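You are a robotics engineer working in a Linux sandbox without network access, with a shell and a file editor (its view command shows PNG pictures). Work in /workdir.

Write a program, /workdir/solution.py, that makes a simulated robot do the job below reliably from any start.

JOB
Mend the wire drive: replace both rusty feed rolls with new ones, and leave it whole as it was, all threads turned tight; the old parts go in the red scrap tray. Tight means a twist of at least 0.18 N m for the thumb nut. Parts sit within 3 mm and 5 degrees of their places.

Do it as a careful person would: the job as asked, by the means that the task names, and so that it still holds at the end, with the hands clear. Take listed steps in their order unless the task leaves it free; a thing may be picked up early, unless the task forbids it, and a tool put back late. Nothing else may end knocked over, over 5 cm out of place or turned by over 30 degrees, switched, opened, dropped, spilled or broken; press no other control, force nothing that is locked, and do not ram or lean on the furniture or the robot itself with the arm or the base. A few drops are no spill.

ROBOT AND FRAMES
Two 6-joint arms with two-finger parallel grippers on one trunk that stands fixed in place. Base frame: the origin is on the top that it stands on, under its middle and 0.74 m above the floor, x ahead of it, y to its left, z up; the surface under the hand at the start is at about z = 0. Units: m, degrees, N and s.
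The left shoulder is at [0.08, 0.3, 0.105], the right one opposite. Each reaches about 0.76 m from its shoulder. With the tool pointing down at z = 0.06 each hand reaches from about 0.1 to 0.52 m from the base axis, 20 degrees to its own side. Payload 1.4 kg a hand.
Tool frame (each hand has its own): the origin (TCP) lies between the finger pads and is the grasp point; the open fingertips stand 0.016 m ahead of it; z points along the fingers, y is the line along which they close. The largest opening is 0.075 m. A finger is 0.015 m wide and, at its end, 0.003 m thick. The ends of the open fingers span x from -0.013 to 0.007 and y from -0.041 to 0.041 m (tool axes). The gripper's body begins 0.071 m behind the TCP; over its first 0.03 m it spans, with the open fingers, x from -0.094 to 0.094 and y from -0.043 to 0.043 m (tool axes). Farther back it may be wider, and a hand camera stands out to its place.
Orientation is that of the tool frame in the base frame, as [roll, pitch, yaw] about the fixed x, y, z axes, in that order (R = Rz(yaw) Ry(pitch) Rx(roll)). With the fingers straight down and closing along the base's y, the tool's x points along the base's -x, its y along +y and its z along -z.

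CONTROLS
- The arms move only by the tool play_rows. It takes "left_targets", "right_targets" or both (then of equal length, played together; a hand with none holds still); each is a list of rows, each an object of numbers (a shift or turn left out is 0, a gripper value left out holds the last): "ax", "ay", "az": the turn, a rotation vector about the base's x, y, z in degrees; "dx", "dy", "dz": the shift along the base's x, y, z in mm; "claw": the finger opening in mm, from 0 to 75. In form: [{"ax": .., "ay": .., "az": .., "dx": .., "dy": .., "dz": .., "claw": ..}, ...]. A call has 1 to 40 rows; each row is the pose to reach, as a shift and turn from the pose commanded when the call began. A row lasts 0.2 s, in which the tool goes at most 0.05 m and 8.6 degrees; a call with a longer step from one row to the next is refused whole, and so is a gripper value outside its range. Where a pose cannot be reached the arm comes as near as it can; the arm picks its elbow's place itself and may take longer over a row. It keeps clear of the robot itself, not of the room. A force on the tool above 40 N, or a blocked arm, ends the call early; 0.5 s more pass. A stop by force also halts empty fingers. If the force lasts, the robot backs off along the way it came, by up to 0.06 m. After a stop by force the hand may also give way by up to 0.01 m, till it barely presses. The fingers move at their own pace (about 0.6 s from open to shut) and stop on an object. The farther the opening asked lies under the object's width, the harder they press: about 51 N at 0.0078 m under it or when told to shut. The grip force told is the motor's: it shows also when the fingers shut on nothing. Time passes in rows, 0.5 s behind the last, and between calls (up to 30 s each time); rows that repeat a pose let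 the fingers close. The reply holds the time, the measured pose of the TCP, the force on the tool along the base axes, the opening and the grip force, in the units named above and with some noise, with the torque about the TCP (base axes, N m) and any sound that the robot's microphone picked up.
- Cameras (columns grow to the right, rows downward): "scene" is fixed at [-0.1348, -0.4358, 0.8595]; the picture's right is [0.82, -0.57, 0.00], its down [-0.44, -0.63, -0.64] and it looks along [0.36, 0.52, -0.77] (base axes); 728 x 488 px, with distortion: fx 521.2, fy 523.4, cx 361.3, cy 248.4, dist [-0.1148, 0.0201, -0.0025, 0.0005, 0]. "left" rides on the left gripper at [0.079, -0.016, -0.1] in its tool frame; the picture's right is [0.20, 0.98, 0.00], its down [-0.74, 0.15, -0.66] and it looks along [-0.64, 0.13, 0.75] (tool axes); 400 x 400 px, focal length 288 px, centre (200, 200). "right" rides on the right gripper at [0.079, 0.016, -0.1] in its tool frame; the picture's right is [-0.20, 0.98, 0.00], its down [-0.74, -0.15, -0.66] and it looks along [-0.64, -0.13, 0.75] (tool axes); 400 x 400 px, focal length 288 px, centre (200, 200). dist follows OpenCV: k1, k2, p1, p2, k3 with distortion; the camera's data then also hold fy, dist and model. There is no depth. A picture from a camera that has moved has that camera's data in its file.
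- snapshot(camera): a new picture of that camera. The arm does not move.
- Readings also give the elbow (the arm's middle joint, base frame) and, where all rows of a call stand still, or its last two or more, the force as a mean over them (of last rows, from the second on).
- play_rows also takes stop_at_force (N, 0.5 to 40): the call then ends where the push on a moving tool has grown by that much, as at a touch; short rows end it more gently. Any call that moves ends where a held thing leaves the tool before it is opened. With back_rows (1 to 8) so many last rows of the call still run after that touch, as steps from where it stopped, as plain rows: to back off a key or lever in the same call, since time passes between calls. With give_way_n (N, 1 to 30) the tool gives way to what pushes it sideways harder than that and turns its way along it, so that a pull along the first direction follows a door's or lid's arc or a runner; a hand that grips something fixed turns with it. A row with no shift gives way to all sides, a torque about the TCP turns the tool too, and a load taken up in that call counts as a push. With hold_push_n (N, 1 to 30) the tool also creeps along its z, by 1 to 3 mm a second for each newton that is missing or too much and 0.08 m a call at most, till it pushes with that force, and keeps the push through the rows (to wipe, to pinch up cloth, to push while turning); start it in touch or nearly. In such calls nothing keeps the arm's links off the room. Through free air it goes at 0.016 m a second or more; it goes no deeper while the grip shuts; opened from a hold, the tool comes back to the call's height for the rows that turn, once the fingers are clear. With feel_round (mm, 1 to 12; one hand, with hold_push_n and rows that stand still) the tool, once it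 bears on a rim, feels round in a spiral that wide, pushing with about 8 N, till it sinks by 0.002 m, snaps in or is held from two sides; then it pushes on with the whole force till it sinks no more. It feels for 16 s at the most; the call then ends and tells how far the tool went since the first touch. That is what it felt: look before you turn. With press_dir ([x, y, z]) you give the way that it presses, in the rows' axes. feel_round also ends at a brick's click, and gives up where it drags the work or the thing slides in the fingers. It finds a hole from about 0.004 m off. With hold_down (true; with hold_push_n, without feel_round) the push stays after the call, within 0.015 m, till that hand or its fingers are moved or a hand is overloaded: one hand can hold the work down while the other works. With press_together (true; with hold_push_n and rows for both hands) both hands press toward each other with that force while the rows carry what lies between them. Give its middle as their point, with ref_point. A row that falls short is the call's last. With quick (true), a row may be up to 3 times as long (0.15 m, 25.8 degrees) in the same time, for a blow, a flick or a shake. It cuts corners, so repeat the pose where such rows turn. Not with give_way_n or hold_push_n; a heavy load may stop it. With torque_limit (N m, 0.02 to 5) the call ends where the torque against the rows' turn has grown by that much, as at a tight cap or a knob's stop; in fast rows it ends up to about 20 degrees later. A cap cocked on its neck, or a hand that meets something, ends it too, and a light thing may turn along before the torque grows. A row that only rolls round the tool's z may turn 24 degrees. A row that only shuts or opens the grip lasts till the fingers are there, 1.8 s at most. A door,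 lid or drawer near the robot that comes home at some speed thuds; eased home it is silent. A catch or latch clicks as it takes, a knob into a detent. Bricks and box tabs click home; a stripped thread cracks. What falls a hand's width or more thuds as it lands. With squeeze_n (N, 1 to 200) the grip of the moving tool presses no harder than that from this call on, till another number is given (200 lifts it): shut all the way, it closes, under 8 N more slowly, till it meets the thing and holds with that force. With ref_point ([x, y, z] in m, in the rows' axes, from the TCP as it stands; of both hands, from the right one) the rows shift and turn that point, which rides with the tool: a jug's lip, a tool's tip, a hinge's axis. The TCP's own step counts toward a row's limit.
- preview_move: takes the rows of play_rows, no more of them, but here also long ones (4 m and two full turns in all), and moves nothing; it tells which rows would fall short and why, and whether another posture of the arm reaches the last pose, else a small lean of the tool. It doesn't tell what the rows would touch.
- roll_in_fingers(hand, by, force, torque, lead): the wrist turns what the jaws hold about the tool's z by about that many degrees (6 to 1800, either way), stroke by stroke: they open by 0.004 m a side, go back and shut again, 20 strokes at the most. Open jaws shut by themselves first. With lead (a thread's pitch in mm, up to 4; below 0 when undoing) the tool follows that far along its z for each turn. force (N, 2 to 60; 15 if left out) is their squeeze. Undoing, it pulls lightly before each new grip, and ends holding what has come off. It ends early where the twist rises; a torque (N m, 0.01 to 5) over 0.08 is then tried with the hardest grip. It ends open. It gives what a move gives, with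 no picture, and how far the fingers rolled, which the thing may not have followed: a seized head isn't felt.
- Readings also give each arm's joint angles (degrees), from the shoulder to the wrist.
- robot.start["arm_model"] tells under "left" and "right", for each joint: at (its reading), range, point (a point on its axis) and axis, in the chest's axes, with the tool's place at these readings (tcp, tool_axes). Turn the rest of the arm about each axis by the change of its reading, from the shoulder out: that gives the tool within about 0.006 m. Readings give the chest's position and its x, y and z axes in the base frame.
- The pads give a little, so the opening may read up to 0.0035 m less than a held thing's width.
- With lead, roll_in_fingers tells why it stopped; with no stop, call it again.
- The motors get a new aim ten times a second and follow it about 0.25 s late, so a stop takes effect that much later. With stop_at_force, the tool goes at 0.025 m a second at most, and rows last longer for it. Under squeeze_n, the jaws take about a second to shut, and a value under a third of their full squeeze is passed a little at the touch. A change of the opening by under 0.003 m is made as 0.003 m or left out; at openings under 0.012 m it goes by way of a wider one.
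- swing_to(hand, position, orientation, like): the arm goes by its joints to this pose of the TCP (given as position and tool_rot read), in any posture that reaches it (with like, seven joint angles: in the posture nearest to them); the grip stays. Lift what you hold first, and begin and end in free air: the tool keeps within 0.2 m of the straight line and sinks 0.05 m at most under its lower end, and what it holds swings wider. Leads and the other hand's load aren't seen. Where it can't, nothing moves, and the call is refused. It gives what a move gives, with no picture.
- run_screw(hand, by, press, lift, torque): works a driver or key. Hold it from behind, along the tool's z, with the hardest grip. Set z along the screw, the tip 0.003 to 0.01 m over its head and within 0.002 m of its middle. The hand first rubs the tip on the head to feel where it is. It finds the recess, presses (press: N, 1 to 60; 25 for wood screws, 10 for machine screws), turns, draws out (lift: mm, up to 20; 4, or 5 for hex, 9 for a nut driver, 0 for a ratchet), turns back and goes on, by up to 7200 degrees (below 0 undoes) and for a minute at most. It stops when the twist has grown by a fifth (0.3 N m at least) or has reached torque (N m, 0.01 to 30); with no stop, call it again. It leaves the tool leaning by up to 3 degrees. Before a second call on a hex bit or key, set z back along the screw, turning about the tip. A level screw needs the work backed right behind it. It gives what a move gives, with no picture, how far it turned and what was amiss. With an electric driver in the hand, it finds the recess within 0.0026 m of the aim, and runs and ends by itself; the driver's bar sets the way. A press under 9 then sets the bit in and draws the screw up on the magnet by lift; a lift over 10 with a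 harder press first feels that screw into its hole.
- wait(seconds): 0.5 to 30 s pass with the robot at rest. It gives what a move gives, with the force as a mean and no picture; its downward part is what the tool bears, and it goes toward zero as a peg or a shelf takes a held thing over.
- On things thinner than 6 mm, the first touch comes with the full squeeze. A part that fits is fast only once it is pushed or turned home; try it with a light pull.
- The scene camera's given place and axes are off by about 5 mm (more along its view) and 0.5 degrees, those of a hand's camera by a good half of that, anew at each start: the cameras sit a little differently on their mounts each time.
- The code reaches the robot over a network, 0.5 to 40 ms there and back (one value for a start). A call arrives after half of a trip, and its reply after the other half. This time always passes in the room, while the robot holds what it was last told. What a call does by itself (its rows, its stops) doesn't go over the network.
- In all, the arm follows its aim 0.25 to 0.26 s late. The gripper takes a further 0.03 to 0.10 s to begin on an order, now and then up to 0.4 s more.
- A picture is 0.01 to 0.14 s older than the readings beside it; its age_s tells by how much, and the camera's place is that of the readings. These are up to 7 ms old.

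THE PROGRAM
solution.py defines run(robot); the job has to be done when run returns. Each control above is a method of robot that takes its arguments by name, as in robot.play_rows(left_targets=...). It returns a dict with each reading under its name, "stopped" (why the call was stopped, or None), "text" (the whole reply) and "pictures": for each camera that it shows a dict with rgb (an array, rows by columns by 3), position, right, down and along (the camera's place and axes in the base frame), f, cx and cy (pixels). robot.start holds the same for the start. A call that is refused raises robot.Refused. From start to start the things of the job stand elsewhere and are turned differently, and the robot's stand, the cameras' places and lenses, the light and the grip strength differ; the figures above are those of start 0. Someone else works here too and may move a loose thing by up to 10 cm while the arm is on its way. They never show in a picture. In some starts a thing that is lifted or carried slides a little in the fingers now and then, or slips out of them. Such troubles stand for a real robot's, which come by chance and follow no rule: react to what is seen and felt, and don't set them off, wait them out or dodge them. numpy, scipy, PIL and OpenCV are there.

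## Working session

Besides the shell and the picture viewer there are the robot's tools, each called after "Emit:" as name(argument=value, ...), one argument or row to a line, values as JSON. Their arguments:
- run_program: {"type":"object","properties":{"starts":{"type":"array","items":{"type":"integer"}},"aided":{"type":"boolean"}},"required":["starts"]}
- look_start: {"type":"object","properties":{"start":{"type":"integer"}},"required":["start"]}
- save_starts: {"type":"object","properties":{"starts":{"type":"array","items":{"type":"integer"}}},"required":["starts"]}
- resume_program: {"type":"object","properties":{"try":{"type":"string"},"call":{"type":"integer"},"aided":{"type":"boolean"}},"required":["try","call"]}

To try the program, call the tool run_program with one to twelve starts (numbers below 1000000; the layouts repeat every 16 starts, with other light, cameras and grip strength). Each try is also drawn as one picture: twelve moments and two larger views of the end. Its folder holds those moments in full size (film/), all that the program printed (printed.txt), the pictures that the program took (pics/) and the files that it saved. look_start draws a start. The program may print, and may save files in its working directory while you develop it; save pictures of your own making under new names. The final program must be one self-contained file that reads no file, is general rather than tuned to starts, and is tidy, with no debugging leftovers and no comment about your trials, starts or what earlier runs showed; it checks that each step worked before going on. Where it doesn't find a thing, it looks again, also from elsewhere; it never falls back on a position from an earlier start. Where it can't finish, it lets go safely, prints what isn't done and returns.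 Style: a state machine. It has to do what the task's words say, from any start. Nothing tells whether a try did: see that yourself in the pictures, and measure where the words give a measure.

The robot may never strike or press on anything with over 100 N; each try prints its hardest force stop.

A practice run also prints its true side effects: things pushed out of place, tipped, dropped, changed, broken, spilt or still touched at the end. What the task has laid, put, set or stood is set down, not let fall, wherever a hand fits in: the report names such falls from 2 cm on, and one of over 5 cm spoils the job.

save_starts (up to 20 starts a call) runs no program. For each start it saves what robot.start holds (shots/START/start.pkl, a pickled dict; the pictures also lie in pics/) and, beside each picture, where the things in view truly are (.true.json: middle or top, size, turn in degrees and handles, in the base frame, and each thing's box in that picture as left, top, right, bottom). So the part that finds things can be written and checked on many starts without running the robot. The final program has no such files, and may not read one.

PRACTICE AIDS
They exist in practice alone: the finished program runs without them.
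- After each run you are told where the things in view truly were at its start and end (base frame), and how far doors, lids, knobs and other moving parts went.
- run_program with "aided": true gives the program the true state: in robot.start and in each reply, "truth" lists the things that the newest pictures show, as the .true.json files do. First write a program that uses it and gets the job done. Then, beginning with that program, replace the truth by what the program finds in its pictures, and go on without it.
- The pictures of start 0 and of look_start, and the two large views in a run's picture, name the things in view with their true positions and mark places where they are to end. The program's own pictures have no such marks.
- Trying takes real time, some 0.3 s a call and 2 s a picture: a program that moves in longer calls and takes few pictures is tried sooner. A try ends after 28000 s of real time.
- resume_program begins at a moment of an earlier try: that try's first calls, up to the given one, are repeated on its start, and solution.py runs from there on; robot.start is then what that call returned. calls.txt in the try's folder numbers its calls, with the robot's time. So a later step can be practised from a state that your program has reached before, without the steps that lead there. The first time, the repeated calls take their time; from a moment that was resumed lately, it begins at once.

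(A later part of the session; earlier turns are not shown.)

```bash
cd /workdir; cat src/30_hand.py src/40_arm.py src/45_plan.py
```

```text
# ---------------------------------------------------------------------------
# The gripper, as its own camera sees it
# ---------------------------------------------------------------------------

# Outline of a finger in the tool frame (mm; y from the finger's inner face outward).
FINGER = np.array([[-46.94, 2.01, -32.0], [-17.94, 0.19, 1.15], [-4.6, 0.0, 14.95],
                   [6.06, 1.78, 19.64], [6.01, 7.71, -12.46], [6.48, 17.9, -38.0]])
FINGER_SAMPLES = (20, 5, 2, 9, 14)
FINGER_SHADOW = np.array([[-60.0, 1.0, -47.0], [-17.9, 0.2, 1.2], [-4.6, 0.0, 15.0], [5.0, 1.8, 17.0],
                          [6.0, 7.7, -12.5], [7.0, 33.0, -60.0], [-60.0, 33.0, -71.0]])
BODY_EDGE = np.array([[-20.0, 150.0, -51.0], [-20.0, -150.0, -51.0]])


def nominal_mount(side):
    """The hand camera's pose in the tool frame, as drawn."""
    s = 1 if side == "left" else -1
    axes = [[s * 0.203, -0.7385, -0.643], [0.9792, s * 0.153, s * 0.1333], [0.0, -0.6567, 0.7542]]
    return pose([0.0787, -s * 0.0164, -0.1003], Rotation.from_matrix(axes).as_matrix())


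def finger_points(outline, sign, opening):
    return outline * [1, sign, 1] * MM + [0, sign * opening / 2, 0]


def measure_mount(picture, side, opening):
    """The camera's true pose in the tool frame, from the outlines of the open fingers."""
    points, tangents = [], []
    for sign in (1, -1):
        corners = finger_points(FINGER, sign, opening)
        for a, b, n in zip(corners, corners[1:], FINGER_SAMPLES):
            points.append(a + np.outer((np.arange(n) + 0.8) / (n + 0.6), b - a))
            tangents.append(np.tile(unit(b - a) * sign, (n, 1)))
    points, tangents = np.vstack(points), np.vstack(tangents)
    guess, cov = inv(nominal_mount(side)), spread(2.5, 0.4, nominal_mount(side))
    fit = Fit(guess)
    for reach, sigmas in ((24, (12, 10, 8, 6, 5, 4)), (10, (4, 3, 3, 2)), (6, (1.5, 1, 1))):
        seen = apply(fit.T, points)
        along = picture.project(seen + 1e-4 * tangents @ fit.T[:3, :3].T) - picture.project(seen)
        edges = Edges(picture, seen, unit(along)[:, ::-1] * [1, -1], np.tile([0.5, 0, 0], (len(seen), 1)),
                      np.ones(len(seen)), reach)
        fit = settle(picture, edges, fit.T, guess, cov, sigmas)
    return inv(fit.T), fit.agreement


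def mask_gripper(picture, mount, opening):
    """Takes the pixels that show the gripper itself out of the picture."""
    covered = np.zeros(picture.free.shape, np.uint8)

    def pixels(points):
        return picture.project(apply(inv(mount), points))

    shapes = [pixels(finger_points(FINGER_SHADOW, sign, opening)) for sign in (1, -1)]
    edge = pixels(BODY_EDGE * MM)
    shapes.append(np.vstack([edge, edge[::-1] + [0, 400]]))
    for shape in shapes:
        cv2.fillPoly(covered, [np.round(shape).astype(np.int32)], 1)
    picture.free = cv2.dilate(covered, np.ones((7, 7), np.uint8)) == 0
    picture.balance()


# The finger's sections (mm): z, least x, thickness.
FINGER_SECTIONS = ((16, -4, 3), (8, -12, 4), (0, -19, 5), (-12, -30, 8), (-25, -41, 13), (-38, -56, 20),
                   (-46, -68, 31), (-52, -92, 32), (-64, -92, 32))
PINCH = np.array([0.0, 0.0, 10.0]) * MM
TIP_CORNERS = np.array([[5.0, 0.0, 16.0], [-4.0, 0.0, 16.0]]) * MM


def hand_hull(mount, opening):
    """Points all over the hand, in the tool frame."""
    half = opening / MM / 2
    points = [(x, s * y, z) for z, least, thickness in FINGER_SECTIONS for s in (1, -1)
              for x in np.linspace(least, 5.5, 2 + int(-least / 22)) for y in (half, half + thickness)]
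    points += [(x, y, z) for x in (-92, -44, 5) for y in (-47, 0, 47) for z in (-56, -75)]
    points += [(-44 + 45 * np.cos(a), 35 * np.sin(a), z) for a in np.arange(8) * np.pi / 4 for z in (-100, -140, -180)]
    camera = mount[:3, 3] / MM + [6, 0, -8]
    points += [camera + [x, y, z] for x in (-17, 17) for y in (-15, 15) for z in (-17, 17)]
    points += [camera * [k, k, 1] for k in (0.2, 0.45, 0.7)]
    return np.array(points, float) * MM


def downward(yaw, lean=0.0):
    """Tool axes with the fingers down, pointing by lean toward the heading yaw, away from the camera."""
    return turn_z(yaw) @ turn([0, -np.radians(lean), 0]) @ np.diag([-1.0, 1.0, -1.0])


def touch(point, yaw, lean):
    """The tool's pose with the lowest corner of its fingertips on a point."""
    axes = downward(yaw, lean)
    corners = TIP_CORNERS @ axes.T
    return pose(point - (corners[corners[:, 2].argmin()] if lean else corners.mean(0)), axes)


def pinching(point, axes):
    return pose(point - axes @ PINCH, axes)


def grasp(kind, yaw, lean):
    """The tool's pose in the frame of a thing that it grips."""
    axes = downward(yaw, lean)
    return pinching((kind.tips_at - ((TIP_CORNERS - PINCH) @ axes.T)[:, 2].min()) * UP, axes)


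def makeshift_grips(kind):
    """Grips for a thing that lies any way up, in groups, each with the turn that they leave to be made.

    Seen from below, the guard is taken by a sleeve; a round thing on edge may be taken by its faces.
    """
    yaws = (0, 180) if kind is GUARD else kind.yaws
    points = [np.array([0, s * PIN_Y, 14]) * MM for s in (1, -1)] if kind is GUARD else [kind.middle]
    for lean in range(-170, 181, 10):
        if abs(lean) < 50:
            yield abs(lean), [grasp(kind, yaw, lean) for yaw in yaws]
        elif kind is not GUARD or abs(lean) > 100:
            yield abs(lean), [pinching(point, downward(yaw, lean)) for yaw in yaws for point in points]
    if kind is not GUARD:
        yield 150, [pinching(kind.middle, turn_z(yaw) @ axes) for yaw in yaws for axes in (ALONG_Y, ALONG_Y.T)]


def span(kind, grip):
    """The width of a thing between the fingers."""
    if abs(grip[2, 1]) > 0.7:
        return kind.height + 2 * MM
    return SLEEVE * MM if abs(grip[1, 3]) > 0.05 else kind.width


# ---------------------------------------------------------------------------
# The arms
# ---------------------------------------------------------------------------

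class Trouble(Exception):
    """A step did not work; the job looks at the state of things and goes on from there."""


class Chain:
    """An arm's kinematics, for many postures at once.  The elbow is kept from stretching out."""

    STRAIGHTEST = np.radians(34)

    def __init__(self, model, chest):
        self.used = [i for i, (low, high) in enumerate(model["range"]) if high > low]
        self.home = np.radians(model["at"])[self.used]
        self.limits = np.radians(model["range"])[self.used].T
        self.limits[0, 2] = max(self.limits[0, 2], self.STRAIGHTEST)
        self.points = apply(chest, np.array(model["point"])[self.used])
        self.axes = unit(np.array(model["axis"])[self.used]) @ chest[:3, :3].T
        self.tool = chest @ pose(model["tcp"], Rotation.from_matrix(np.transpose(model["tool_axes"])).as_matrix())

    def forward(self, postures):
        """The tool poses, and for each joint the motion that it gives to the base's origin."""
        T = np.tile(np.eye(4), (len(postures), 1, 1))
        twists = np.zeros((len(postures), 6, len(self.used)))
        for i, (point, axis) in enumerate(zip(self.points, self.axes)):
            twists[:, 3:, i] = T[:, :3, :3] @ axis
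            twists[:, :3, i] = np.cross(T[:, :3, :3] @ point + T[:, :3, 3], twists[:, 3:, i])
            step = np.tile(np.eye(4), (len(postures), 1, 1))
            step[:, :3, :3] = turn(np.outer(postures[:, i] - self.home[i], axis))
            step[:, :3, 3] = point - step[:, :3, :3] @ point
            T = T @ step
        return T @ self.tool, twists

    def solve(self, goals, seed, limits):
        """The postures nearest to the goals, place before direction, and by how much they miss (m)."""
        postures = np.clip(np.broadcast_to(seed, (len(goals), len(self.used))), *limits)
        for weight in [0.2] * 14 + [0.02] * 8:
            T, twists = self.forward(postures)
            error = np.c_[goals[:, :3, 3] - T[:, :3, 3],
                          weight * rotvec(goals[:, :3, :3] @ T[:, :3, :3].transpose(0, 2, 1))]
            miss = np.linalg.norm(error * ([1] * 3 + [0.1 / weight] * 3), axis=1)
            if miss.max() < 1e-5:
                break
            J = np.concatenate([twists[:, :3] + np.cross(twists[:, 3:], T[:, :3, 3:], axis=1),
                                weight * twists[:, 3:]], axis=1)
            pull = np.einsum("nij,ni->nj", J, error)
            stuck = (postures <= limits[0]) & (pull < 0) | (postures >= limits[1]) & (pull > 0)
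            J = J * ~stuck[:, None]
            step = np.linalg.solve(J.transpose(0, 2, 1) @ J + (0.02 * weight) ** 2 * np.eye(J.shape[2]),
                                   (pull * ~stuck)[..., None])[..., 0]
            step /= np.maximum(1, np.abs(step).max(1, keepdims=True) / 0.5)
            postures = np.clip(postures + step, *limits)
        return postures, miss


def between(a, b, shift_step, turn_step=7.0):
    """The poses after a, up to b, on the straight way."""
    shift, spin = b[:3, 3] - a[:3, 3], rotvec(b[:3, :3] @ a[:3, :3].T)
    n = int(max(1, np.ceil(np.linalg.norm(shift) / shift_step), np.ceil(np.degrees(np.linalg.norm(spin)) / turn_step)))
    return [pose(a[:3, 3] + k / n * shift, turn(k / n * spin) @ a[:3, :3]) for k in range(1, n + 1)]


class Arm:
    """One arm.  Its poses are true ones: the motors' readings with the joints' errors taken out."""

    def __init__(self, robot, side):
        start = robot.start
        self.robot, self.side = robot, side
        self.model = start["arm_model"][side]
        self.chest = pose(start["chest position"], np.transpose(start["chest axes"]))
        self.drawn = Chain(self.model, self.chest)
        self.calibrate(np.zeros(6), np.zeros(3))
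        self.mount = nominal_mount(side)
        self.held, self.grip, self.span = None, None, 0.0
        self.sees_drive = False
        self.heard = set()
        self.take_in(start)
        self.forget_aim()

    def calibrate(self, offsets, foot_shift):
        self.offsets = offsets
        self.chain = Chain(self.model, shifted(self.chest, foot_shift))
        self.foot = flat(self.chain.points[0])

    def take_in(self, reply):
        self.reply = reply
        rpy = reply[self.side + "_tool_rot"]
        self.reading = pose(reply[self.side + "_position"], Rotation.from_euler("xyz", rpy, degrees=True).as_matrix())
        told = np.radians(reply[self.side + "_joint angles"])[self.chain.used]
        self.joints = self.drawn.solve(self.reading[None], told, [told - 0.1, told + 0.1])[0][0]
        self.width = reply[self.side + "_width"]
        self.force, self.torque = np.array(reply[self.side + "_contact_force"]), np.array(reply[self.side + "_torque"])
        for line in reply["text"].splitlines():
            if line.startswith("heard"):
                self.heard.update(re.findall("[a-z]+", line))

    def forget_aim(self):
        self.aim, self.wanted, self.trim = self.reading, self.joints, np.zeros(6)

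    @property
    def posture(self):
        return self.joints + self.offsets

    @property
    def pose(self):
        return self.chain.forward(self.posture[None])[0][0]

    @property
    def goal(self):
        """Where the tool was last sent."""
        return self.chain.forward((self.wanted + self.offsets)[None])[0][0]

    @property
    def lag(self):
        return self.pose[:3, 3] - self.goal[:3, 3]

    @property
    def camera(self):
        return self.pose @ self.mount

    @property
    def grips(self):
        """Whether the fingers stand as far apart as the thing that they are to hold is wide."""
        return self.span - 5 * MM < self.width < self.span + 3 * MM

    def solve(self, goals, seed=None, spare=1.0):
        limits = self.chain.limits + self.offsets + np.radians([[spare], [-spare]])
        return self.chain.solve(np.asarray(goals), self.wanted + self.offsets if seed is None else seed, limits)

    def play(self, postures, claw=None, **options):
        """Moves through the postures, with the fingers going to the opening claw.  Only a torque_limit may stop it."""
        wanted = np.asarray(postures) - self.offsets
        aims = [pose(T[:3, 3] + self.trim[:3], turn(self.trim[3:]) @ T[:3, :3]) for T in self.drawn.forward(wanted)[0]]
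        steps = [T for a, b in zip([self.aim] + aims, aims) for T in between(a, b, 0.048, 24 if "quick" in options else 8.4)]
        for first in range(0, len(steps), 40):
            rows = []
            for T in steps[first:first + 40]:
                move = np.r_[(T[:3, 3] - self.aim[:3, 3]) / MM, np.degrees(rotvec(T[:3, :3] @ self.aim[:3, :3].T))]
                rows.append(dict(zip(("dx", "dy", "dz", "ax", "ay", "az"), move.tolist())))
                if claw is not None:
                    rows[-1]["claw"] = float(claw / MM)
            self.take_in(self.robot.play_rows(**{self.side + "_targets": rows}, **options))
            self.aim = T
            if self.reply["stopped"]:
                self.forget_aim()
                if "torque_limit" in options and "torque" in self.reply["stopped"]:
                    return
                raise Trouble(self.reply["stopped"])
            if "out of reach" in self.reply["text"]:
                self.forget_aim()
                raise Trouble("the %s hand fell short on its way" % self.side)
        self.wanted = wanted[-1]
        if self.held and not self.grips:
            raise Trouble("the %s has slipped from the fingers" % self.held.kind.name)

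    def follow(self, goals, seeds=None, **options):
        """Moves through tool poses.  At the end of its reach the tool leans, but it keeps to their places."""
        postures = self.solve(goals, seeds)[0]
        reached = self.chain.forward(postures)[0]
        jumps = np.abs(np.diff(postures, axis=0, prepend=[self.wanted + self.offsets]))
        if np.abs(reached - goals)[:, :3, 3].max() > 4 * MM or jumps.max() > np.radians(30):
            raise Trouble("the %s arm can't follow that way" % self.side)
        self.play(postures, **options)

    def line(self, goal, step=0.02, **options):
        self.follow(between(self.goal, goal, step), **options)

    def shift(self, shift, step=0.01, **options):
        self.line(shifted(self.goal, shift), step, **options)

    def rise(self, height, step=0.01):
        """Goes up by that height, or as far as the arm reaches.  Gives the height gained."""
        start = self.goal
        goals = np.array(between(start, shifted(start, height * UP), step))
        postures = self.solve(goals, spare=2.0)[0]
        reached = np.abs(self.chain.forward(postures)[0] - goals)[:, :3, 3].max(1) < 4 * MM
        self.play([self.wanted + self.offsets, *postures[np.logical_and.accumulate(reached)]])
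        return self.goal[2, 3] - start[2, 3]

    def upright(self, point, yaw):
        """The tool's pose with the fingers straight down at a point; yaw counts from the line from the foot."""
        return pose(point, downward(heading(point - self.foot) + yaw)) @ pose(-PINCH)

    def yaw_of(self, T):
        return wrap(heading(-T[:3, 0]) - heading(apply(T, PINCH) - self.foot))

    def twist(self, yaw, lead=0.0, step=15.0, **options):
        """Turns the upright tool about its fingertips to that yaw, following a thread of that lead."""
        point, first = apply(self.goal, PINCH), self.yaw_of(self.goal)
        yaws = np.linspace(first, yaw, int(abs(yaw - first) / step) + 2)[1:]
        goals = [self.upright(point + lead * (y - first) / 360 * UP, y) for y in yaws]
        self.follow(goals, self.chain.home, **options, **({"quick": True} if step > 8 else {}))

    def stay(self, rows=1, **options):
        self.play([self.wanted + self.offsets] * rows, **options)

    def relax(self):
        """Takes the aim back to where the tool is, so that it no longer presses."""
        self.play([self.posture])

    def correct(self, level, upright):
        """Aims beyond the goal by what the soft joints lack.  False if that is within the given bounds."""
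        error = np.r_[-self.lag, rotvec(self.goal[:3, :3] @ self.pose[:3, :3].T)]
        error[2] *= abs(error[2]) > upright
        if not error[2] and max(np.linalg.norm(error[:2]), 0.05 * np.linalg.norm(error[3:])) < level:
            return False
        most = np.r_[[12 * MM] * 3, np.radians([3] * 3)]
        self.trim = np.clip(self.trim + 0.8 * error, -most, most)
        return True

    def steady(self, level, upright=2 * MM, tries=5):
        for _ in range(tries):
            if not self.correct(level, upright):
                return
            self.stay()

    def picture(self):
        picture = Picture(self.robot.snapshot(camera=self.side)["pictures"][self.side])
        mask_gripper(picture, self.mount, self.width)
        return picture


class Calibration:
    """A Kalman filter for the drive's pose and for each arm's errors.

    An arm's errors are those of its joints, with a lasting part and a part that
    fades as the arm moves on, and a shift of its foot.
    """

    LASTING = np.radians([1.0, 2.0, 2.0, 3.5, 2.5, 2.5])
    FADING = np.radians([0.15, 0.2, 0.25, 0.35, 0.3, 0.3])
    FOOT = np.array([12.0, 8.0, 4.0]) * MM

    def __init__(self, arms):
        self.arms = arms
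        self.drive = None
        self.errors = np.zeros((len(arms), 15))
        self.cov = np.diag(np.r_[np.zeros(6), np.tile(np.r_[self.LASTING, self.FADING, self.FOOT], len(arms))] ** 2)
        self.last = [arm.joints for arm in arms]

    def suppose(self, drive, cov):
        self.drive = drive
        self.cov[:6], self.cov[:, :6] = 0, 0
        self.cov[:6, :6] = cov

    def fade(self, arm):
        k = self.arms.index(arm)
        fading = np.arange(6) + 15 * k + 12
        keep = 0.98 * np.exp(-np.linalg.norm(arm.joints - self.last[k]) / np.radians(80))
        self.last[k] = arm.joints
        self.errors[k, 6:12] *= keep
        self.cov[fading] *= keep
        self.cov[:, fading] *= keep
        self.cov[fading, fading] += (1 - keep ** 2) * self.FADING ** 2
        self.hand_out()

    def expect(self, arm):
        """The drive's pose in the arm's camera, its covariance, and how it hangs on the state."""
        first = 6 + 15 * self.arms.index(arm)
        twists = arm.chain.forward(arm.posture[None])[1][0]
        H = np.zeros((6, len(self.cov)))
        H[:, :6] = np.eye(6)
        H[:, first:first + 15] = -twist_map(inv(self.drive)) @ np.c_[twists, twists, np.eye(6, 3)]
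        return inv(arm.camera) @ self.drive, H @ self.cov @ H.T, H

    def learn(self, arm, fit):
        before = np.zeros(len(self.cov))
        for _ in range(3):
            guess, cov, H = self.expect(arm)
            gain = self.cov @ H.T @ np.linalg.solve(np.eye(6) + fit.info @ cov, fit.info)
            change = gain @ (unsmall(inv(guess) @ fit.T) + H @ before)
            self.drive = self.drive @ small((change - before)[:6])
            self.errors += (change - before)[6:].reshape(self.errors.shape)
            before = change
            self.hand_out()
        self.cov = self.cov - gain @ H @ self.cov
        self.cov = (self.cov + self.cov.T) / 2

    def hand_out(self):
        for arm, errors in zip(self.arms, self.errors):
            arm.calibrate(errors[:6] + errors[6:12], errors[12:])


# ---------------------------------------------------------------------------
# Planning
# ---------------------------------------------------------------------------

def clearance(poses, hull, obstacles):
    """For each tool pose: the least room left beyond what is needed, and how cramped it is."""
    points = apply_all(poses, hull)
    needed = 0.06 * np.maximum(np.linalg.norm(hull - PINCH, axis=1) - 0.025, 0)
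    least, cramped = np.ones(len(poses)), np.zeros(len(poses))
    low, high = points.min((0, 1)), points.max((0, 1))
    for solid in obstacles:
        middle = solid.frame[:3, 3]
        near = np.linalg.norm(solid.size) + 0.06
        if gap(np.clip(middle, low, high), middle) < near and low[2] < middle[2] + near:
            room = solid.distance(points) - needed
            least = np.minimum(least, room.min(1))
            cramped += np.exp(-np.maximum(room, -0.01) / (0.003 + needed)).max(1) ** 2
    return least, np.sqrt(cramped)


def rate(arm, goals, hull, obstacles, margin=0.0):
    """The cost of each tool pose as a place to work and to rise from (inf if it won't do)."""
    goals = np.asarray(goals)
    postures, miss = arm.solve(goals, arm.chain.home)
    cost = np.full(len(goals), np.inf)
    fits = np.flatnonzero(miss < 0.3 * MM)
    if len(fits):
        goals, postures = goals[fits], postures[fits]
        raised_miss = arm.solve(goals + np.pad(0.035 * UP[:, None], ((0, 1), (3, 0))), postures)[1]
        room, cramped = clearance(goals, hull, obstacles)
        joints = np.degrees(postures - arm.offsets)
        spare = np.minimum(joints - np.degrees(arm.chain.limits[0]), np.degrees(arm.chain.limits[1]) - joints)
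        strain = (np.exp(-spare / 4).sum(1) + (np.maximum(joints[:, 2] - 90, 0) / 55) ** 4
                  + ((joints[:, 4] - 90) / 100) ** 2 + (joints[:, 5] / 200) ** 2)
        reach = np.linalg.norm((goals[:, :3, 3] - arm.foot)[:, :2], axis=1)
        total = 4 * cramped + strain + raised_miss / 0.007 + (reach / 0.45) ** 4
        cost[fits] = np.where((room > margin) & (raised_miss < 17 * MM), total, np.inf)
    return cost


def swing(a, b):
    n = int(np.ceil(np.degrees(np.abs(b - a).max()) / 6)) + 1
    return np.linspace(a, b, n + 1)[1:]


def find_way(arm, start, end, hull, obstacles):
    """Postures that lead from start to end: up, round by the joints, and down.  None if there is no room."""
    ends = arm.chain.forward(np.array([start, end]))[0]

    def climb(k, height):
        rise = max(0.0, height - ends[k][2, 3])
        seed = (start, end)[k]
        return np.vstack([seed, arm.solve(between(ends[k], shifted(ends[k], rise * UP), 0.02), seed, 4.0)[0]])

    best = (np.inf, None)
    allowed = min(0.0, clearance(ends, hull, obstacles)[0].min() - 2 * MM)
    for height in (0.0, 0.07, 0.11, 0.15, 0.18, 0.21, 0.24):
        up, down = climb(0, height), climb(1, height)[::-1]
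        turned = np.r_[up[-1, :5], down[0, 5]], np.r_[down[0, :5], up[-1, 5]]
        for via in (None,) + turned:
            across = swing(up[-1], down[0]) if via is None else np.vstack([swing(up[-1], via), swing(via, down[0])])
            way = np.vstack([up[1:], across, down[1:]])
            poses = arm.chain.forward(way)[0]
            room = clearance(poses, hull, obstacles)[0]
            travel = np.linalg.norm(np.diff(poses[:, :2, 3], axis=0, prepend=ends[:1, :2, 3]), axis=1)
            travel += 0.1 * np.abs(np.diff(way[:, 5], prepend=start[5]))
            cost = 0.002 * len(way) + 30 * travel @ np.exp(-np.maximum(room, -0.02) / 0.008)
            if room.min() > allowed and cost < best[0]:
                best = (cost, way)
    return best[1]
```

```bash
cd /workdir; cat src/50_world.py
```

```text
# ---------------------------------------------------------------------------
# What is known of the workplace
# ---------------------------------------------------------------------------

class Thing:
    """A thing sits on one of its seats, lies loose (at T), is held by an arm, or is missing."""

    def __init__(self, kind, seat=None):
        self.kind, self.seat, self.T = kind, seat, None
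        self.rise = 0.0
        self.fast = seat is not None
        self.in_view = False
        self.last_seen = None
        self.fallen = False
        self.in_the_way = False
        self.tried = []

    @property
    def on_drive(self):
        return shifted(self.kind.seats[self.seat], max(self.rise, 0.0) * UP)

    def lose(self, T, fallen=True):
        """The thing is no longer at T.  One that may have fallen must be looked at from several sides."""
        self.T, self.last_seen, self.fallen = None, T, fallen


class Cell:
    """The arms and the things, kept up to date by every picture of a hand camera."""

    def __init__(self, robot):
        self.robot = robot
        self.arms = [Arm(robot, side) for side in ("left", "right")]
        self.calibration = Calibration(self.arms)
        self.things = [Thing(kind, seat) for kind in (GUARD, NUT, OLD_ROLL) for seat in range(len(kind.seats))]
        self.things += [Thing(kind) for kind in (NEW_ROLL, NEW_ROLL, TRAY, BOARD)]
        self.glimpses = []

    @property
    def drive(self):
        return self.calibration.drive

    @property
    def furniture(self):
        return MAST + [disc(*arm.foot[:2] / MM, 50, 0, 350, BLACK) for arm in self.arms]

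    def all(self, *kinds):
        return [thing for thing in self.things if thing.kind in kinds]

    def pose_of(self, thing):
        for arm in self.arms:
            if arm.held is thing:
                return arm.pose @ inv(arm.grip)
        if thing.seat is not None and self.drive is not None:
            return self.drive @ thing.on_drive
        return thing.T

    def resting(self, thing):
        """The thing's pose, raised out of whatever it seems to be sunk into."""
        T = self.pose_of(thing)
        if thing.seat is not None:
            return T
        if thing.kind.radius > 0.03 and tilt_of(T) < 8 and T[2, 3] < 0.02:
            T = pose(T[:3, 3], turn_z(heading(T[:3, 0])))
        under = [s for other in self.all(TRAY, BOARD) if other is not thing and other.T is not None
                 for s in placed(other.kind.solids, other.T)]
        support = 0.02 - cast(under + [BENCH], flat(T[:3, 3]) + 0.02 * UP, -UP[None])[0][0]
        return shifted(T, max(0.0, min(support, 0.013) - T[2, 3], -apply(T, thing.kind.hull)[:, 2].min()) * UP)

    def missing(self, *kinds):
        return [thing for thing in self.all(*kinds) if self.pose_of(thing) is None]

    def solids(self, but=(), drive=True):
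        solids = placed(DRIVE, self.drive) if drive and self.drive is not None else []
        for thing in self.things:
            if thing not in but and self.pose_of(thing) is not None:
                solids += placed(thing.kind.solids, self.pose_of(thing))
        return solids

    def suspected(self):
        """The room that a lost guard may take up: all round where it was, and on top of the drive."""
        solids = []
        for guard in self.missing(GUARD):
            place = flat(guard.last_seen[:3, 3]) if guard.last_seen is not None else None
            if place is not None:
                solids.append(disc(*place[:2] / MM, 190, 0, GUARD.height / MM, YELLOW))
            if place is not None and gap(place, self.drive[:3, 3]) < 0.16:
                solids += placed(GUARD.solids, self.drive @ shifted(GUARD.seats[0], GUARD.entry * UP))
        return solids

    def obstacles(self, but=()):
        """Till the drive is found, the whole bench is taken to be as high as the drive."""
        bench = BENCH if self.drive is not None else BENCH.moved(pose(0.155 * UP))
        return self.solids([*but] + [arm.held for arm in self.arms]) + self.suspected() + self.furniture + [bench]

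    def behind(self, points):
        """How far points reach into the room behind the drive, which is not surveyed and so is shunned."""
        x, y, z = np.moveaxis(points - (self.drive[:3, 3] if self.drive is not None else [0.2, 0, 0]), -1, 0)
        return np.maximum(np.minimum(x - 0.4 * z - 0.16, 0.38 - np.abs(y)).max(-1), 0)

    def rate(self, arm, goals, opening, but=(), margin=0.0):
        """The cost of tool poses among all that is known."""
        goals, hull = np.asarray(goals), hand_hull(arm.mount, opening)
        return rate(arm, goals, hull, self.obstacles(but), margin) + self.behind(apply_all(goals, hull)) / 0.02

    # Pictures

    def visible(self, arm, picture, points, but=()):
        """Which of the points the picture shows, unhidden and from near enough."""
        camera = arm.camera
        seen = apply(inv(camera), points)
        depth = cast(self.solids(but), camera[:3, 3], points - camera[:3, 3])[0]
        near = (seen[:, 2] > 0.03) & (np.linalg.norm(seen, axis=1) < 0.45)
        return picture.shows(picture.project(seen)) & near & (depth > 0.98)

    def sight(self, arm, picture, kind):
        return Sight(picture, arm.camera, kind, self.solids() + self.furniture)

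    def look(self, arm):
        """Takes a picture and brings everything in it up to date."""
        picture = arm.picture()
        self.calibration.fade(arm)
        if self.drive is None:
            self.notice_drive(arm, picture)
        if self.drive is not None:
            if arm.held:
                self.measure_grip(arm, picture)
            self.measure_drive(arm, picture)
            for thing in self.things:
                if thing.T is not None:
                    self.follow(arm, picture, thing)
            for kind in (GUARD, TRAY, BOARD, NEW_ROLL, OLD_ROLL, NUT):
                if self.missing(kind) and not any(thing.fallen for thing in self.missing(kind)):
                    self.notice(arm, picture, kind)
        return picture

    def assembly(self):
        seated = [thing for thing in self.things if thing.seat is not None]
        return seated, DRIVE + [s for t in seated for s in placed(t.kind.solids, t.on_drive)]

    def notice_drive(self, arm, picture):
        solids = self.assembly()[1]
        top = pose((GUARD_SEAT * MM + GUARD.top) * UP)
        for T in patches(picture, arm.camera, GUARD, top[2, 3])[:2]:
            guesses = [pose(flat(T[:3, 3]), T[:3, :3] @ turn_z(flip)) for flip in (0, 180)]
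            fit = max((fit_among(picture, arm.camera, solids, guess, spread(12, 5, top), [], 3) for guess in guesses),
                      key=lambda f: f.count)
            note("notice drive", T[:3, 3] / MM, "%.2f %.0f" % (fit.agreement, fit.count))  # DBG
            if fit.agreement > 0.68 and fit.count > 150:
                seen = arm.camera @ fit.T
                self.calibration.suppose(pose(flat(seen[:3, 3]), turn_z(heading(seen[:3, 0]))),
                                         spread(np.array([100, 100, 1.5]), np.array([0.1, 0.1, 20])))
                self.calibration.learn(arm, fit)
                return
            self.glimpses.append((GUARD, apply(T, GUARD.top * UP)))

    def measure_drive(self, arm, picture):
        seated, solids = self.assembly()
        arm.sees_drive = False
        marks = np.array([s.frame[:3, 3] for s in placed(solids, self.drive)])
        if self.visible(arm, picture, marks + 0.03 * UP, self.things).sum() < 4:
            return
        cov = self.calibration.expect(arm)[1] + spread(1, 0.3, inv(self.drive) @ arm.pose)
        fit = fit_among(picture, arm.camera, solids, self.drive, cov, self.solids(seated, drive=False),
                       3 if np.trace(cov[3:, 3:]) > np.radians(2) ** 2 else 1)
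        before = inv(self.drive) @ arm.pose  # DBG
        if fit.agreement > 0.6 and fit.count > 40:
            self.calibration.learn(arm, fit)
            arm.sees_drive = True
        note("drive %.2f %.0f" % (fit.agreement, fit.count), "jump", mmdeg(unsmall(inv(before) @ inv(self.drive) @ arm.pose)))  # DBG
        keep(arm, picture, "drive", solids, fit)  # DBG

    def measure_grip(self, arm, picture):
        thing = arm.held
        cov = spread(np.array([3, 0.7, 3]), np.array([1.5, 6, 2]), arm.grip @ pose(PINCH))
        fit = fit_among(picture, arm.camera, thing.kind.solids, self.pose_of(thing), cov, self.solids([thing]))
        thing.in_view = fit.agreement > 0.55
        note("grip %.2f %.0f" % (fit.agreement, fit.count), mmdeg(unsmall(inv(arm.grip @ pose(PINCH)) @ arm.grip @ arm.mount @ fit.T @ arm.grip @ pose(PINCH))))  # DBG
        keep(arm, picture, "grip", thing.kind.solids, fit)  # DBG
        if thing.in_view:
            arm.grip = inv(arm.mount @ fit.T)

    def locate(self, arm, picture, thing, T, doubt, least):
        """The thing's pose near T, or None.  If about level, it lies level unless the picture clearly says otherwise."""
        kind, others, camera = thing.kind, self.solids([thing]), arm.camera

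        def fit(guess, turns, searches):
            cov = spread(np.array([doubt, doubt, 6]), np.array(turns), pose(kind.top / 2 * UP))
            return fit_among(picture, camera, kind.solids, guess, cov, others, searches)

        if tilt_of(T) > 20:
            best = fit(T, [4, 4, 4], 2)
        else:
            best = fit(pose(T[:3, 3], turn_z(heading(T[:3, 0]))), [1, 1, 5], 2)
            for guess in (T, camera @ best.T) if kind in PARTS else ():
                askew = fit(guess, [4, 4, 4] if kind is GUARD else [15, 15, 1], 1)
                if askew.agreement > best.agreement + 0.05 and tilt_of(camera @ askew.T) > (3 if kind is GUARD else 7):
                    best = askew
        T = camera @ best.T
        note("locate", kind.name, "%.2f %.0f" % (best.agreement, best.count), against_truth(self, kind, T))  # DBG
        keep(arm, picture, kind.name, kind.solids, best)  # DBG
        sunk = apply(T, kind.hull)[:, 2].min() < -0.022
        return T if best.agreement > least and best.count > 10 and not sunk else None

    def follow(self, arm, picture, thing):
        """Measures a loose thing anew.  It counts as missing if its place is in plain view and bare."""
        kind, points = thing.kind, apply(thing.T, thing.kind.hull)
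        shown = self.visible(arm, picture, points + 2 * MM * UP, [thing]).mean()
        T = self.locate(arm, picture, thing, thing.T, 8, kind.plain) if shown > 0.4 else None
        thing.in_view = T is not None
        if thing.in_view:
            thing.T = T
        elif shown > 0.8 and np.linalg.norm(thing.T[:3, 3] - arm.camera[:3, 3]) < 0.3:
            thing.lose(thing.T, fallen=kind is GUARD or tilt_of(thing.T) > 20 or thing.in_the_way)

    def is_new(self, kind, point):
        """Whether a thing seen there is neither a known one, nor the bore of a roll, nor a part of the robot."""
        known = [(self.pose_of(thing), 1.5 * kind.radius) for thing in self.all(kind)]
        known += [(roll.T, 0.01) for roll in self.all(OLD_ROLL, NEW_ROLL) if kind is NUT]
        return (all(T is None or gap(T[:3, 3], point) > apart for T, apart in known)
                and all(s.distance(point + 0.01 * UP) > 0 for s in self.furniture))

    def notice(self, arm, picture, kind):
        """Finds missing things that lie level on the bench.  A large one must be in the picture as a whole."""
        for T in patches(picture, arm.camera, kind, kind.top)[:4]:
            missing, top = self.missing(kind), apply(T, kind.top * UP)
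            if missing and self.is_new(kind, T[:3, 3]) and self.visible(arm, picture, top[None], self.all(TRAY, BOARD))[0]:
                T = self.locate(arm, picture, missing[0], T, 10, kind.plain + 0.05)
                if T is None or kind in (TRAY, GUARD) and picture.shows(
                        picture.project(apply(inv(arm.camera) @ T, kind.hull))).mean() < 0.75:
                    self.glimpses.append((kind, top))
                elif self.is_new(kind, T[:3, 3]):
                    self.found(missing[0], T)

    def found(self, thing, T):
        """The guard looks the same from both ends, and is taken to have turned the least."""
        if thing.kind is GUARD and T[:3, 1] @ thing.last_seen[:3, 1] < 0:
            T = T @ pose(axes=turn_z(180))
        thing.T, thing.in_view, thing.fallen = T, True, False
        thing.in_the_way = thing.kind in PARTS and apply(T, thing.kind.hull)[:, 2].max() > 0.072

    def overview(self, kind, height):
        """Where the scene camera shows something of the kind's colour and size."""
        picture = Picture(self.robot.snapshot(camera="scene")["pictures"]["scene"])
        return [apply(T, kind.top * UP) for T in patches(picture, picture.given, kind, height)[:4]]
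```

```bash
cd /workdir; cat src/55_hands.py
```

```text
# ---------------------------------------------------------------------------
# Moving about, searching, taking and setting down
# ---------------------------------------------------------------------------

GRID = np.array([(x, y, 0.0) for x in np.arange(0.06, 0.53, 0.04) for y in np.arange(-0.6, 0.61, 0.04)])
AROUND = np.array([(x, y, 0.0) for x in (-1, 1) for y in (-1, 1)])
OPEN = 0.075
SQUEEZE = 50


class Hands:
    """Works with one arm at a time; the other rests aside."""

    def __init__(self, cell):
        self.cell = cell
        self.working = None

    def rest_pose(self, arm):
        yaw = 45 * np.sign(arm.foot[1])
        return pose(arm.foot + turn_z(yaw) @ [0.28, 0, 0.22], downward(yaw, 20))

    def rest(self):
        if self.working:
            self.travel(self.working, self.rest_pose(self.working))
        self.working = None

    def travel(self, arm, goal, opening=None):
        if self.working is not arm:
            self.rest()
        self.working = arm
        arm.forget_aim()
        hull = hand_hull(arm.mount, max(arm.width, opening or 0))
        if arm.held:
            hull = np.vstack([hull, apply(inv(arm.grip), arm.held.kind.hull)])
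        end, aside = arm.solve([goal, self.rest_pose(arm)], arm.chain.home)[0]
        for stops in ([arm.posture, end], [arm.posture, aside, end]):
            legs = [find_way(arm, a, b, hull, self.cell.obstacles()) for a, b in zip(stops, stops[1:])]
            if all(leg is not None for leg in legs):
                return arm.play(np.vstack(legs), claw=opening)
        raise Trouble("there is no free way for the %s hand" % arm.side)

    # Searching

    def view(self, point, arms=None, but=(), side=None):
        """Looks at a point, toward the heading side if one is given.  Gives the arm and its picture."""
        best = (np.inf, None, None)
        for arm in arms or self.cell.arms:
            goals, costs = [], []
            for yaw, lean, distance in itertools.product(range(0, 360, 20), (-15, 0, 15, 30), (0.2, 0.25, 0.32)):
                axes = downward(yaw, lean)
                ray = axes @ arm.mount[:3, :3] @ unit(np.array([0, -0.3, 1]))
                goals.append(pose(point - distance * ray - axes @ arm.mount[:3, 3], axes))
                costs.append(8 * distance + lean / 40 + (0 if side is None else abs(wrap(yaw - side)) / 20))
            goals, costs = np.array(goals), np.array(costs) + 0.5 * (arm is not self.working)
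            for near in point + 0.01 * (UP + AROUND):
                costs += 2.5 * (cast(self.cell.solids(but), near, (goals @ arm.mount)[:, :3, 3] - near)[0] < 1)
            costs += self.cell.rate(arm, goals, OPEN, margin=0.02) + np.where(goals[:, 2, 3] < 0.075, np.inf, 0)
            if costs.min() < best[0]:
                best = (costs.min(), arm, goals[costs.argmin()])
        if best[1] is None:
            return None, None
        self.travel(best[1], best[2], None if best[1].held else OPEN)
        return best[1], self.cell.look(best[1])

    def sweep(self, kind, height, near, first=()):
        """Looks wherever the kind's colour has shown, then all over the bench from the point near outward.

        Yields the arm and its picture at each stop.
        """
        cell = self.cell
        self.rest()
        hints, tried = [*first, *cell.overview(kind, height)], []
        unseen = np.array(sorted(GRID + height * UP, key=lambda point: gap(point, near)))
        unseen = unseen[np.all([s.distance(unseen) > 0 for s in cell.solids() + cell.furniture], axis=0)]
        cell.glimpses = []
        while len(unseen):
            hints = [point for seen, point in cell.glimpses if seen is kind] + hints
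            hints = [p for p in hints if cell.is_new(kind, p) and all(gap(p, q) > 0.02 for q in tried)]
            cell.glimpses = []
            point, unseen = (hints[0], unseen) if hints else (unseen[0], unseen[1:])
            tried.append(point)
            note("search", kind.name, point / MM, len(hints), len(unseen))  # DBG
            arm, picture = self.view(point)
            if arm:
                if len(unseen):
                    unseen = unseen[~np.all([cell.visible(arm, picture, unseen + 0.02 * d) for d in AROUND], axis=0)]
                yield arm, picture

    def examine(self, thing, point):
        """Looks at a patch from three sides.  If it is the missing thing, that is found."""
        cell, kind = self.cell, thing.kind
        arms, side, sights = None, None, []
        for off in (70, -70, 0):
            arm, picture = self.view(point, arms, side=side)
            if arm is None or thing.T is not None:
                return
            sights.append(cell.sight(arm, picture, kind))
            if arms is None:
                arms, front = [arm], heading(arm.pose[:3, 1]) - 90
                nearby = [blob for blob in sights[0].blobs() if gap(blob, point) < 0.02 + kind.radius]
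                point = min(nearby, key=lambda blob: gap(blob, point), default=point)
            side = front + off
        T = recognise(sights, kind, point, [(cell.drive @ seat)[:3, 3] for seat in NUT.seats])
        if T is not None and cell.is_new(kind, apply(T, kind.middle)):
            cell.found(thing, T)

    def find(self, thing):
        """Searches for a missing thing, first under the place where it was last seen.  True if it is found."""
        cell, kind = self.cell, thing.kind
        count, examined = len(cell.missing(kind)), []
        lost = thing.last_seen is not None and kind in PARTS
        near = flat((cell.drive if thing.last_seen is None else thing.last_seen)[:3, 3])
        under = near + (0.3 - cast(cell.solids() + [BENCH], near + 0.3 * UP, -UP[None])[0][0] + kind.top / 2) * UP
        for arm, picture in self.sweep(kind, kind.top, near, [under] if lost else []):
            for point in sorted(cell.sight(arm, picture, kind).blobs() if lost else [], key=lambda p: gap(p, near)):
                if (len(cell.missing(kind)) == count and on_bench(point) and cell.is_new(kind, point)
                        and all(gap(point, other) > 0.02 for other in examined)):
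                    examined.append(point)
                    self.examine(thing, point)
            if len(cell.missing(kind)) < count:
                return True
        return False

    # Taking

    def choose_grip(self, thing, options):
        """The best arm and grip for a thing, from options (arm, cost, grips).

        Grips that roll the hand, those from which the camera can't see the thing, and those tried in vain, are shunned.
        """
        cell, kind, T = self.cell, thing.kind, self.cell.resting(thing)
        top = flat(apply(T, kind.middle)) + (apply(T, kind.hull)[:, 2].max() + 1 * MM) * UP
        best = (np.inf, None, None)
        for arm, cost, grips in options:
            grips = np.array([grip for grip in grips if (T @ grip)[2, 2] < -0.64 and abs((T @ grip)[2, 1]) < 0.6])
            if cost < best[0] and len(grips):
                goals = T @ grips
                costs = cost + (goals[:, 2, 1] / 0.25) ** 2 + cell.rate(arm, goals, span(kind, grips[0]) + SLACK, [thing])
                costs += 3 * (cast(cell.solids([thing]), top, (goals @ arm.mount)[:, :3, 3] + 0.03 * UP - top)[0] < 1)
                for hand, goal in thing.tried:
                    apart = np.linalg.norm((goals - goal) * [1.5, 1.5, 1.5, 30], axis=(1, 2))
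                    costs += 4 * (hand is arm) * np.exp(-apart ** 2)
                if costs.min() < best[0]:
                    best = (costs.min(), arm, grips[costs.argmin()])
        note("grip for", kind.name, best[0], best[1] and (best[1].side, "rel lean %.0f" % angle_between(best[2][:3, 2], -UP), "world lean %.0f" % angle_between((T @ best[2])[:3, 2], -UP), "heading %.0f" % (heading((T @ best[2])[:3, 1]) - 90), span(kind, best[2])))  # DBG
        return best[1:]

    def hover(self, arm, where, offset, tolerance):
        """Brings the tool to that offset from where(), looking and correcting till it is there."""
        for _ in range(5):
            arm.line(shifted(where(), offset))
            arm.steady(tolerance / 2)
            self.cell.look(arm)
            error = where()[:3, 3] + offset - arm.pose[:3, 3]
            note("hover error", error / MM, angle_between(where()[:3, 2], arm.pose[:3, 2]))  # DBG
            if np.linalg.norm(error * [1, 1, 0.5]) < tolerance:
                return
        if np.linalg.norm(error * [1, 1, 0.5]) > 2 * tolerance:
            raise Trouble("the %s hand does not get to its place" % arm.side)

    def reach_for(self, thing, arm, grip):
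        """Brings the open fingers round a thing, from above and square to the line along which they close."""
        cell, kind = self.cell, thing.kind
        first = cell.pose_of(thing)
        goal, arm.span = first @ grip, span(kind, grip)
        thing.tried.append((arm, goal))

        def where():
            T = cell.pose_of(thing)
            if T is None or gap(T[:3, 3], first[:3, 3]) > 0.015:
                raise Trouble("the %s is not where it was" % kind.name)
            if kind is not GUARD:
                T = pose(T[:3, 3], turn_between(first[:3, 2], T[:3, 2]) @ first[:3, :3])
            return T @ grip

        away = unit(UP - goal[2, 1] * goal[:3, 1])
        clear = apply(first, kind.hull)[:, 2].max() - apply(goal, TIP_CORNERS)[:, 2].min() + 6 * MM
        stops = np.array([shifted(goal, clear * away + more * UP) for more in np.arange(0.025, 0.15, 0.01)])
        room = clearance(stops, hand_hull(arm.mount, OPEN), cell.obstacles([thing]))[0]
        self.travel(arm, stops[np.minimum(room, 6 * MM).argmax()], OPEN)
        cell.look(arm)
        goal = shifted(where(), cell.resting(thing)[:3, 3] - cell.pose_of(thing)[:3, 3])
        if not (thing.in_view if thing.seat is None else arm.sees_drive):
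            raise Trouble("the %s can't be made out" % kind.name)
        if clearance(goal[None], hand_hull(arm.mount, arm.span + SLACK), cell.obstacles([thing]))[0][0] < -1 * MM:
            raise Trouble("there is less room round the %s than it seemed" % kind.name)
        arm.stay(claw=arm.span + SLACK)
        self.hover(arm, where, clear * away, 1.5 * MM)
        arm.line(where(), 0.008)
        note("down lag", arm.lag / MM)  # DBG
        arm.steady(1 * MM, 1 * MM, 3)
        note("down lag then", arm.lag / MM)  # DBG
        if arm.lag[2] > 4 * MM:
            raise Trouble("the fingers do not get down beside the %s" % kind.name)

    def close_on(self, arm, thing):
        arm.stay(claw=0, squeeze_n=SQUEEZE)
        arm.stay(2)
        if not arm.grips:
            note("width", arm.width)  # DBG
            raise Trouble("the fingers did not get the %s" % thing.kind.name)

    def comes_off(self, arm):
        """Pulls lightly on the gripped part.  If it stays, the pull is taken off again."""
        level = arm.pose[2, 3]
        arm.shift(9 * MM * UP)
        note("pull from z %.1f" % (level / MM), "rose %.1f" % ((arm.pose[2, 3] - level) / MM), "lag", arm.lag / MM, arm.width)  # DBG
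        if arm.pose[2, 3] - level > 2.5 * MM:
            return True
        arm.shift(-9 * MM * UP)
        return False

    def lift(self, arm, thing, height, grip):
        """Lifts the gripped thing straight up.  A round thing's frame is turned to face the hand."""
        yaw = min(thing.kind.yaws, key=lambda yaw: abs(wrap(heading(grip[:3, 1]) - 90 - yaw)))
        arm.held, arm.grip = thing, pose(axes=turn_z(-yaw)) @ grip
        thing.seat, thing.T, thing.rise, thing.tried = None, None, 0.0, []
        thing.fast = thing.in_the_way = False
        if arm.rise(height, 4 * MM) < height - 0.012:
            raise Trouble("the %s can't be lifted clear" % thing.kind.name)
        note("lifted lag", arm.lag / MM, arm.width)  # DBG
        self.cell.look(arm)

    def pick_up(self, thing, arm, grip):
        """Grips and lifts a thing.  A loose one that is not as it seemed will be looked at anew."""
        try:
            self.reach_for(thing, arm, grip)
            self.close_on(arm, thing)
        except Trouble:
            if thing.T is not None:
                thing.lose(thing.T)
            raise
        height = thing.kind.entry + 0.025 if thing.seat is not None or thing.in_the_way else 0.03
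        self.lift(arm, thing, height, inv(self.cell.pose_of(thing)) @ arm.pose)

    def take(self, thing, use):
        """Takes a thing with a grip that suits its use; use(arm, lean) is the cost of that.

        If no such grip can be had, the thing is first laid where and how one can.
        """
        kind = thing.kind
        for _ in range(5):
            arm, grip = self.choose_grip(thing, [
                (arm, use(arm, lean) + abs(lean - 10) / 50, [grasp(kind, yaw, lean) for yaw in kind.yaws])
                for arm, lean in itertools.product(self.cell.arms, kind.leans)])
            if arm:
                self.pick_up(thing, arm, grip)
                return arm
            self.move(thing, use)
            if self.cell.missing(kind) and not self.find(self.cell.missing(kind)[0]) or self.cell.pose_of(thing) is None:
                break
        raise Trouble("the %s can't be taken as it is needed" % kind.name)

    def move(self, thing, use=None):
        """Lays a thing on a free spot, as upright as can be.  If it is hemmed in, a neighbour is moved instead."""
        cell = self.cell
        middle = apply(cell.pose_of(thing), thing.kind.middle)
        apart = {other: min(s.distance(middle) for s in placed(other.kind.solids, other.T))
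                 for other in cell.all(*PARTS) if other is not thing and other.T is not None}
        for mover in [thing] + sorted((other for other in apart if apart[other] < 0.07), key=apart.get):
            arm, grip = self.choose_grip(mover, [(arm, max(lean - 30, 0) / 10 + lean / 50, grips)
                                                 for lean, grips in makeshift_grips(mover.kind) for arm in cell.arms])
            if arm:
                self.pick_up(mover, arm, grip)
                return self.park(arm, use if mover is thing else None)
        raise Trouble("no hand can get at the %s" % thing.kind.name)

    def back_off(self, arm):
        """Draws the hand up out of trouble, with its part if it still has that and the part comes free."""
        cell, thing = self.cell, arm.held
        T, arm.held = thing and cell.pose_of(thing), None
        arm.relax()
        if thing:
            arm.stay(3, claw=0)
            seats = [k for k, seat in enumerate(thing.kind.seats)
                     if np.linalg.norm((cell.drive @ seat - T)[:3, 3] * [1, 1, 0.4]) < 6 * MM]
            if arm.width < 5 * MM:
                thing.lose(T)
            elif seats and not self.comes_off(arm):
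                thing.seat, thing.rise = seats[0], T[2, 3] - (cell.drive @ thing.kind.seats[seats[0]])[2, 3]
            else:
                arm.held, arm.span = thing, arm.width + 1 * MM
        if not arm.held:
            arm.stay(claw=min(arm.width + SLACK, OPEN))
        arm.rise(np.clip(0.2 - arm.pose[2, 3], 0.0, 0.04))
        cell.look(arm)

    # Setting down

    def placing(self, arm, kind, grip, T, but=(), yaws=None):
        """The cost of the best turn in which a thing can be brought to T, and that turn."""
        turns = [pose(axes=turn_z(yaw)) for yaw in yaws or kind.yaws]
        costs = self.cell.rate(arm, [T @ Z @ grip for Z in turns], kind.opening, but)
        return costs.min(), turns[costs.argmin()]

    def lower(self, arm, depth, press=3 * MM, step=3 * MM):
        """Goes down till the tool trails its aim by press more than in free air.  False if it met nothing."""
        floor, free = arm.pose[2, 3] - depth, np.inf
        while arm.pose[2, 3] > floor:
            arm.shift(-step * UP)
            note("lower z %.1f" % (arm.pose[2, 3] / MM), "lag", arm.lag / MM, "F", arm.reply[arm.side + "_contact_force"])  # DBG
            free = min(free, arm.lag[2])
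            if arm.lag[2] - free > press:
                return True
            if arm.lag[2] - free < 1 * MM:
                arm.correct(0.5 * MM, np.inf)
        return False

    def open_up(self, arm, kind):
        arm.stay(claw=arm.span + SLACK)
        arm.rise(kind.height - kind.tips_at + 0.015)

    def let_go(self, arm, seat=None):
        """Takes the pressure off, opens the fingers and draws them up.  A thing set down askew will topple."""
        thing, T = arm.held, self.cell.pose_of(arm.held)
        arm.relax()
        thing.seat, thing.T = seat, T if seat is None else None
        if seat is None and tilt_of(T) > 20:
            thing.lose(T)
        arm.held = None
        self.open_up(arm, thing.kind)

    def set_down(self, arm, where):
        """Sets the held thing down at the pose where()."""
        self.travel(arm, shifted(where() @ arm.grip, 0.04 * UP))
        self.cell.look(arm)
        arm.line(shifted(where() @ arm.grip, 0.01 * UP))
        arm.steady(2 * MM)
        if not self.lower(arm, 0.025):
            raise Trouble("there is nothing to set the %s on" % arm.held.kind.name)
        note("set down at", self.cell.pose_of(arm.held)[:3, 3] / MM)  # DBG
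        self.let_go(arm)
        self.cell.look(arm)

    def free_places(self, arm, kind):
        """Poses on the bench where a thing would lie free, x about away from the arm, and the cost of each."""
        cell = self.cell
        spots = np.vstack([GRID, GRID + [0.02, 0.02, 0]])
        places = np.array([pose(spot, turn_z(heading(spot - arm.foot) + off))
                           for spot in spots if gap(spot, arm.foot) < 0.55 for off in (-95, -70, -35, 0, 35, 70, 95)])
        points = apply_all(places, kind.outline)
        room = np.min([s.distance(points).min(1) for s in cell.obstacles()[:-1]], axis=0)
        inside = np.minimum(0.6 - np.abs(points[..., 1]), np.minimum(points[..., 0] - 0.1, 0.5 - points[..., 0])).min(1)
        free = (room > 0.012) & (inside > 0) & (cell.behind(points) == 0)
        taken_here = np.linalg.norm((places[free, :3, 3] - arm.pose[:3, 3])[:, :2], axis=1) < kind.radius
        return places[free], 4 * np.exp(-room[free] / 0.035) + np.exp(-inside[free] / 0.04) + 4 * taken_here

    def stances(self, arm):
        """The ways in which the held thing could stand on a place, the hand facing along x; the most upright first."""
        kind = arm.held.kind
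        yield pose(axes=turn_z(min((0, 180), key=lambda yaw: abs(wrap(heading(arm.grip[:3, 1]) - 90 - yaw)))))
        leaning = [pose(axes=downward(0, lean) @ arm.grip[:3, :3].T) for lean in (-40, -33, -25, -10, 10, 25, 35, 43)]
        for T in sorted(leaning, key=tilt_of):
            yield shifted(T, -flat(apply(T, kind.middle)) - apply(T, kind.hull)[:, 2].min() * UP)

    def fetching(self, arm, places, fetchers):
        """The cost of taking the held thing up again from each place."""
        kind, costs = arm.held.kind, np.full(len(places), np.inf)
        for hand, lean, later in fetchers:
            turns = [0 if hand is arm or kind is GUARD else heading(T[:3, 3] - hand.foot) - heading(T[:3, 0])
                     for T in places]
            goals = [T @ grasp(kind, yaw, lean) for T, yaw in zip(places, turns)]
            costs = np.minimum(costs, later + self.cell.rate(hand, goals, kind.opening))
        return costs

    def choose_place(self, arm, use):
        """Where and how to lay the held thing so that it can be taken again for its use."""
        cell, kind = self.cell, arm.held.kind
        places, costs = self.free_places(arm, kind)
        fetchers = [(hand, lean, use(hand, lean)) for hand, lean in itertools.product(cell.arms, kind.leans)] if use else []
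        fetchers = [fetcher for fetcher in fetchers if fetcher[2] < np.inf]
        reach = [np.linalg.norm(places[:, :3, 3] - hand.foot, axis=1) for hand, _, _ in fetchers or [(arm, 0, 0)]]
        for stance in self.stances(arm):
            if (stance @ arm.grip)[2, 2] < -0.6:
                laying = costs + cell.rate(arm, places @ stance @ arm.grip, arm.span + SLACK, margin=-3 * MM)
                order = [k for k in np.argsort(laying + (np.min(reach, axis=0) / 0.4) ** 6) if laying[k] < np.inf]
                for some in np.array_split(order, len(order) // 200 + 1) if order else ():
                    later = self.fetching(arm, places[some] @ stance, fetchers) if fetchers and not tilt_of(stance) else 0
                    if (laying[some] + later).min() < np.inf:
                        return places[some[(laying[some] + later).argmin()]], stance
                if order:
                    return places[order[0]], stance
        raise Trouble("there is no free spot for the %s" % kind.name)

    def park(self, arm, use=None):
        """Sets the held thing down on a free spot."""
        cell, kind = self.cell, arm.held.kind
        place, stance = self.choose_place(arm, use)
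        note("park", kind.name, place[:3, 3] / MM, heading(place[:3, 0]), "tilt %.0f" % tilt_of(stance))  # DBG

        def where():
            if min(s.distance(apply(place, kind.outline)).min() for s in cell.obstacles()[:-1]) < 4 * MM:
                raise Trouble("the spot for the %s is not free" % kind.name)
            return place @ stance

        self.set_down(arm, where)
```

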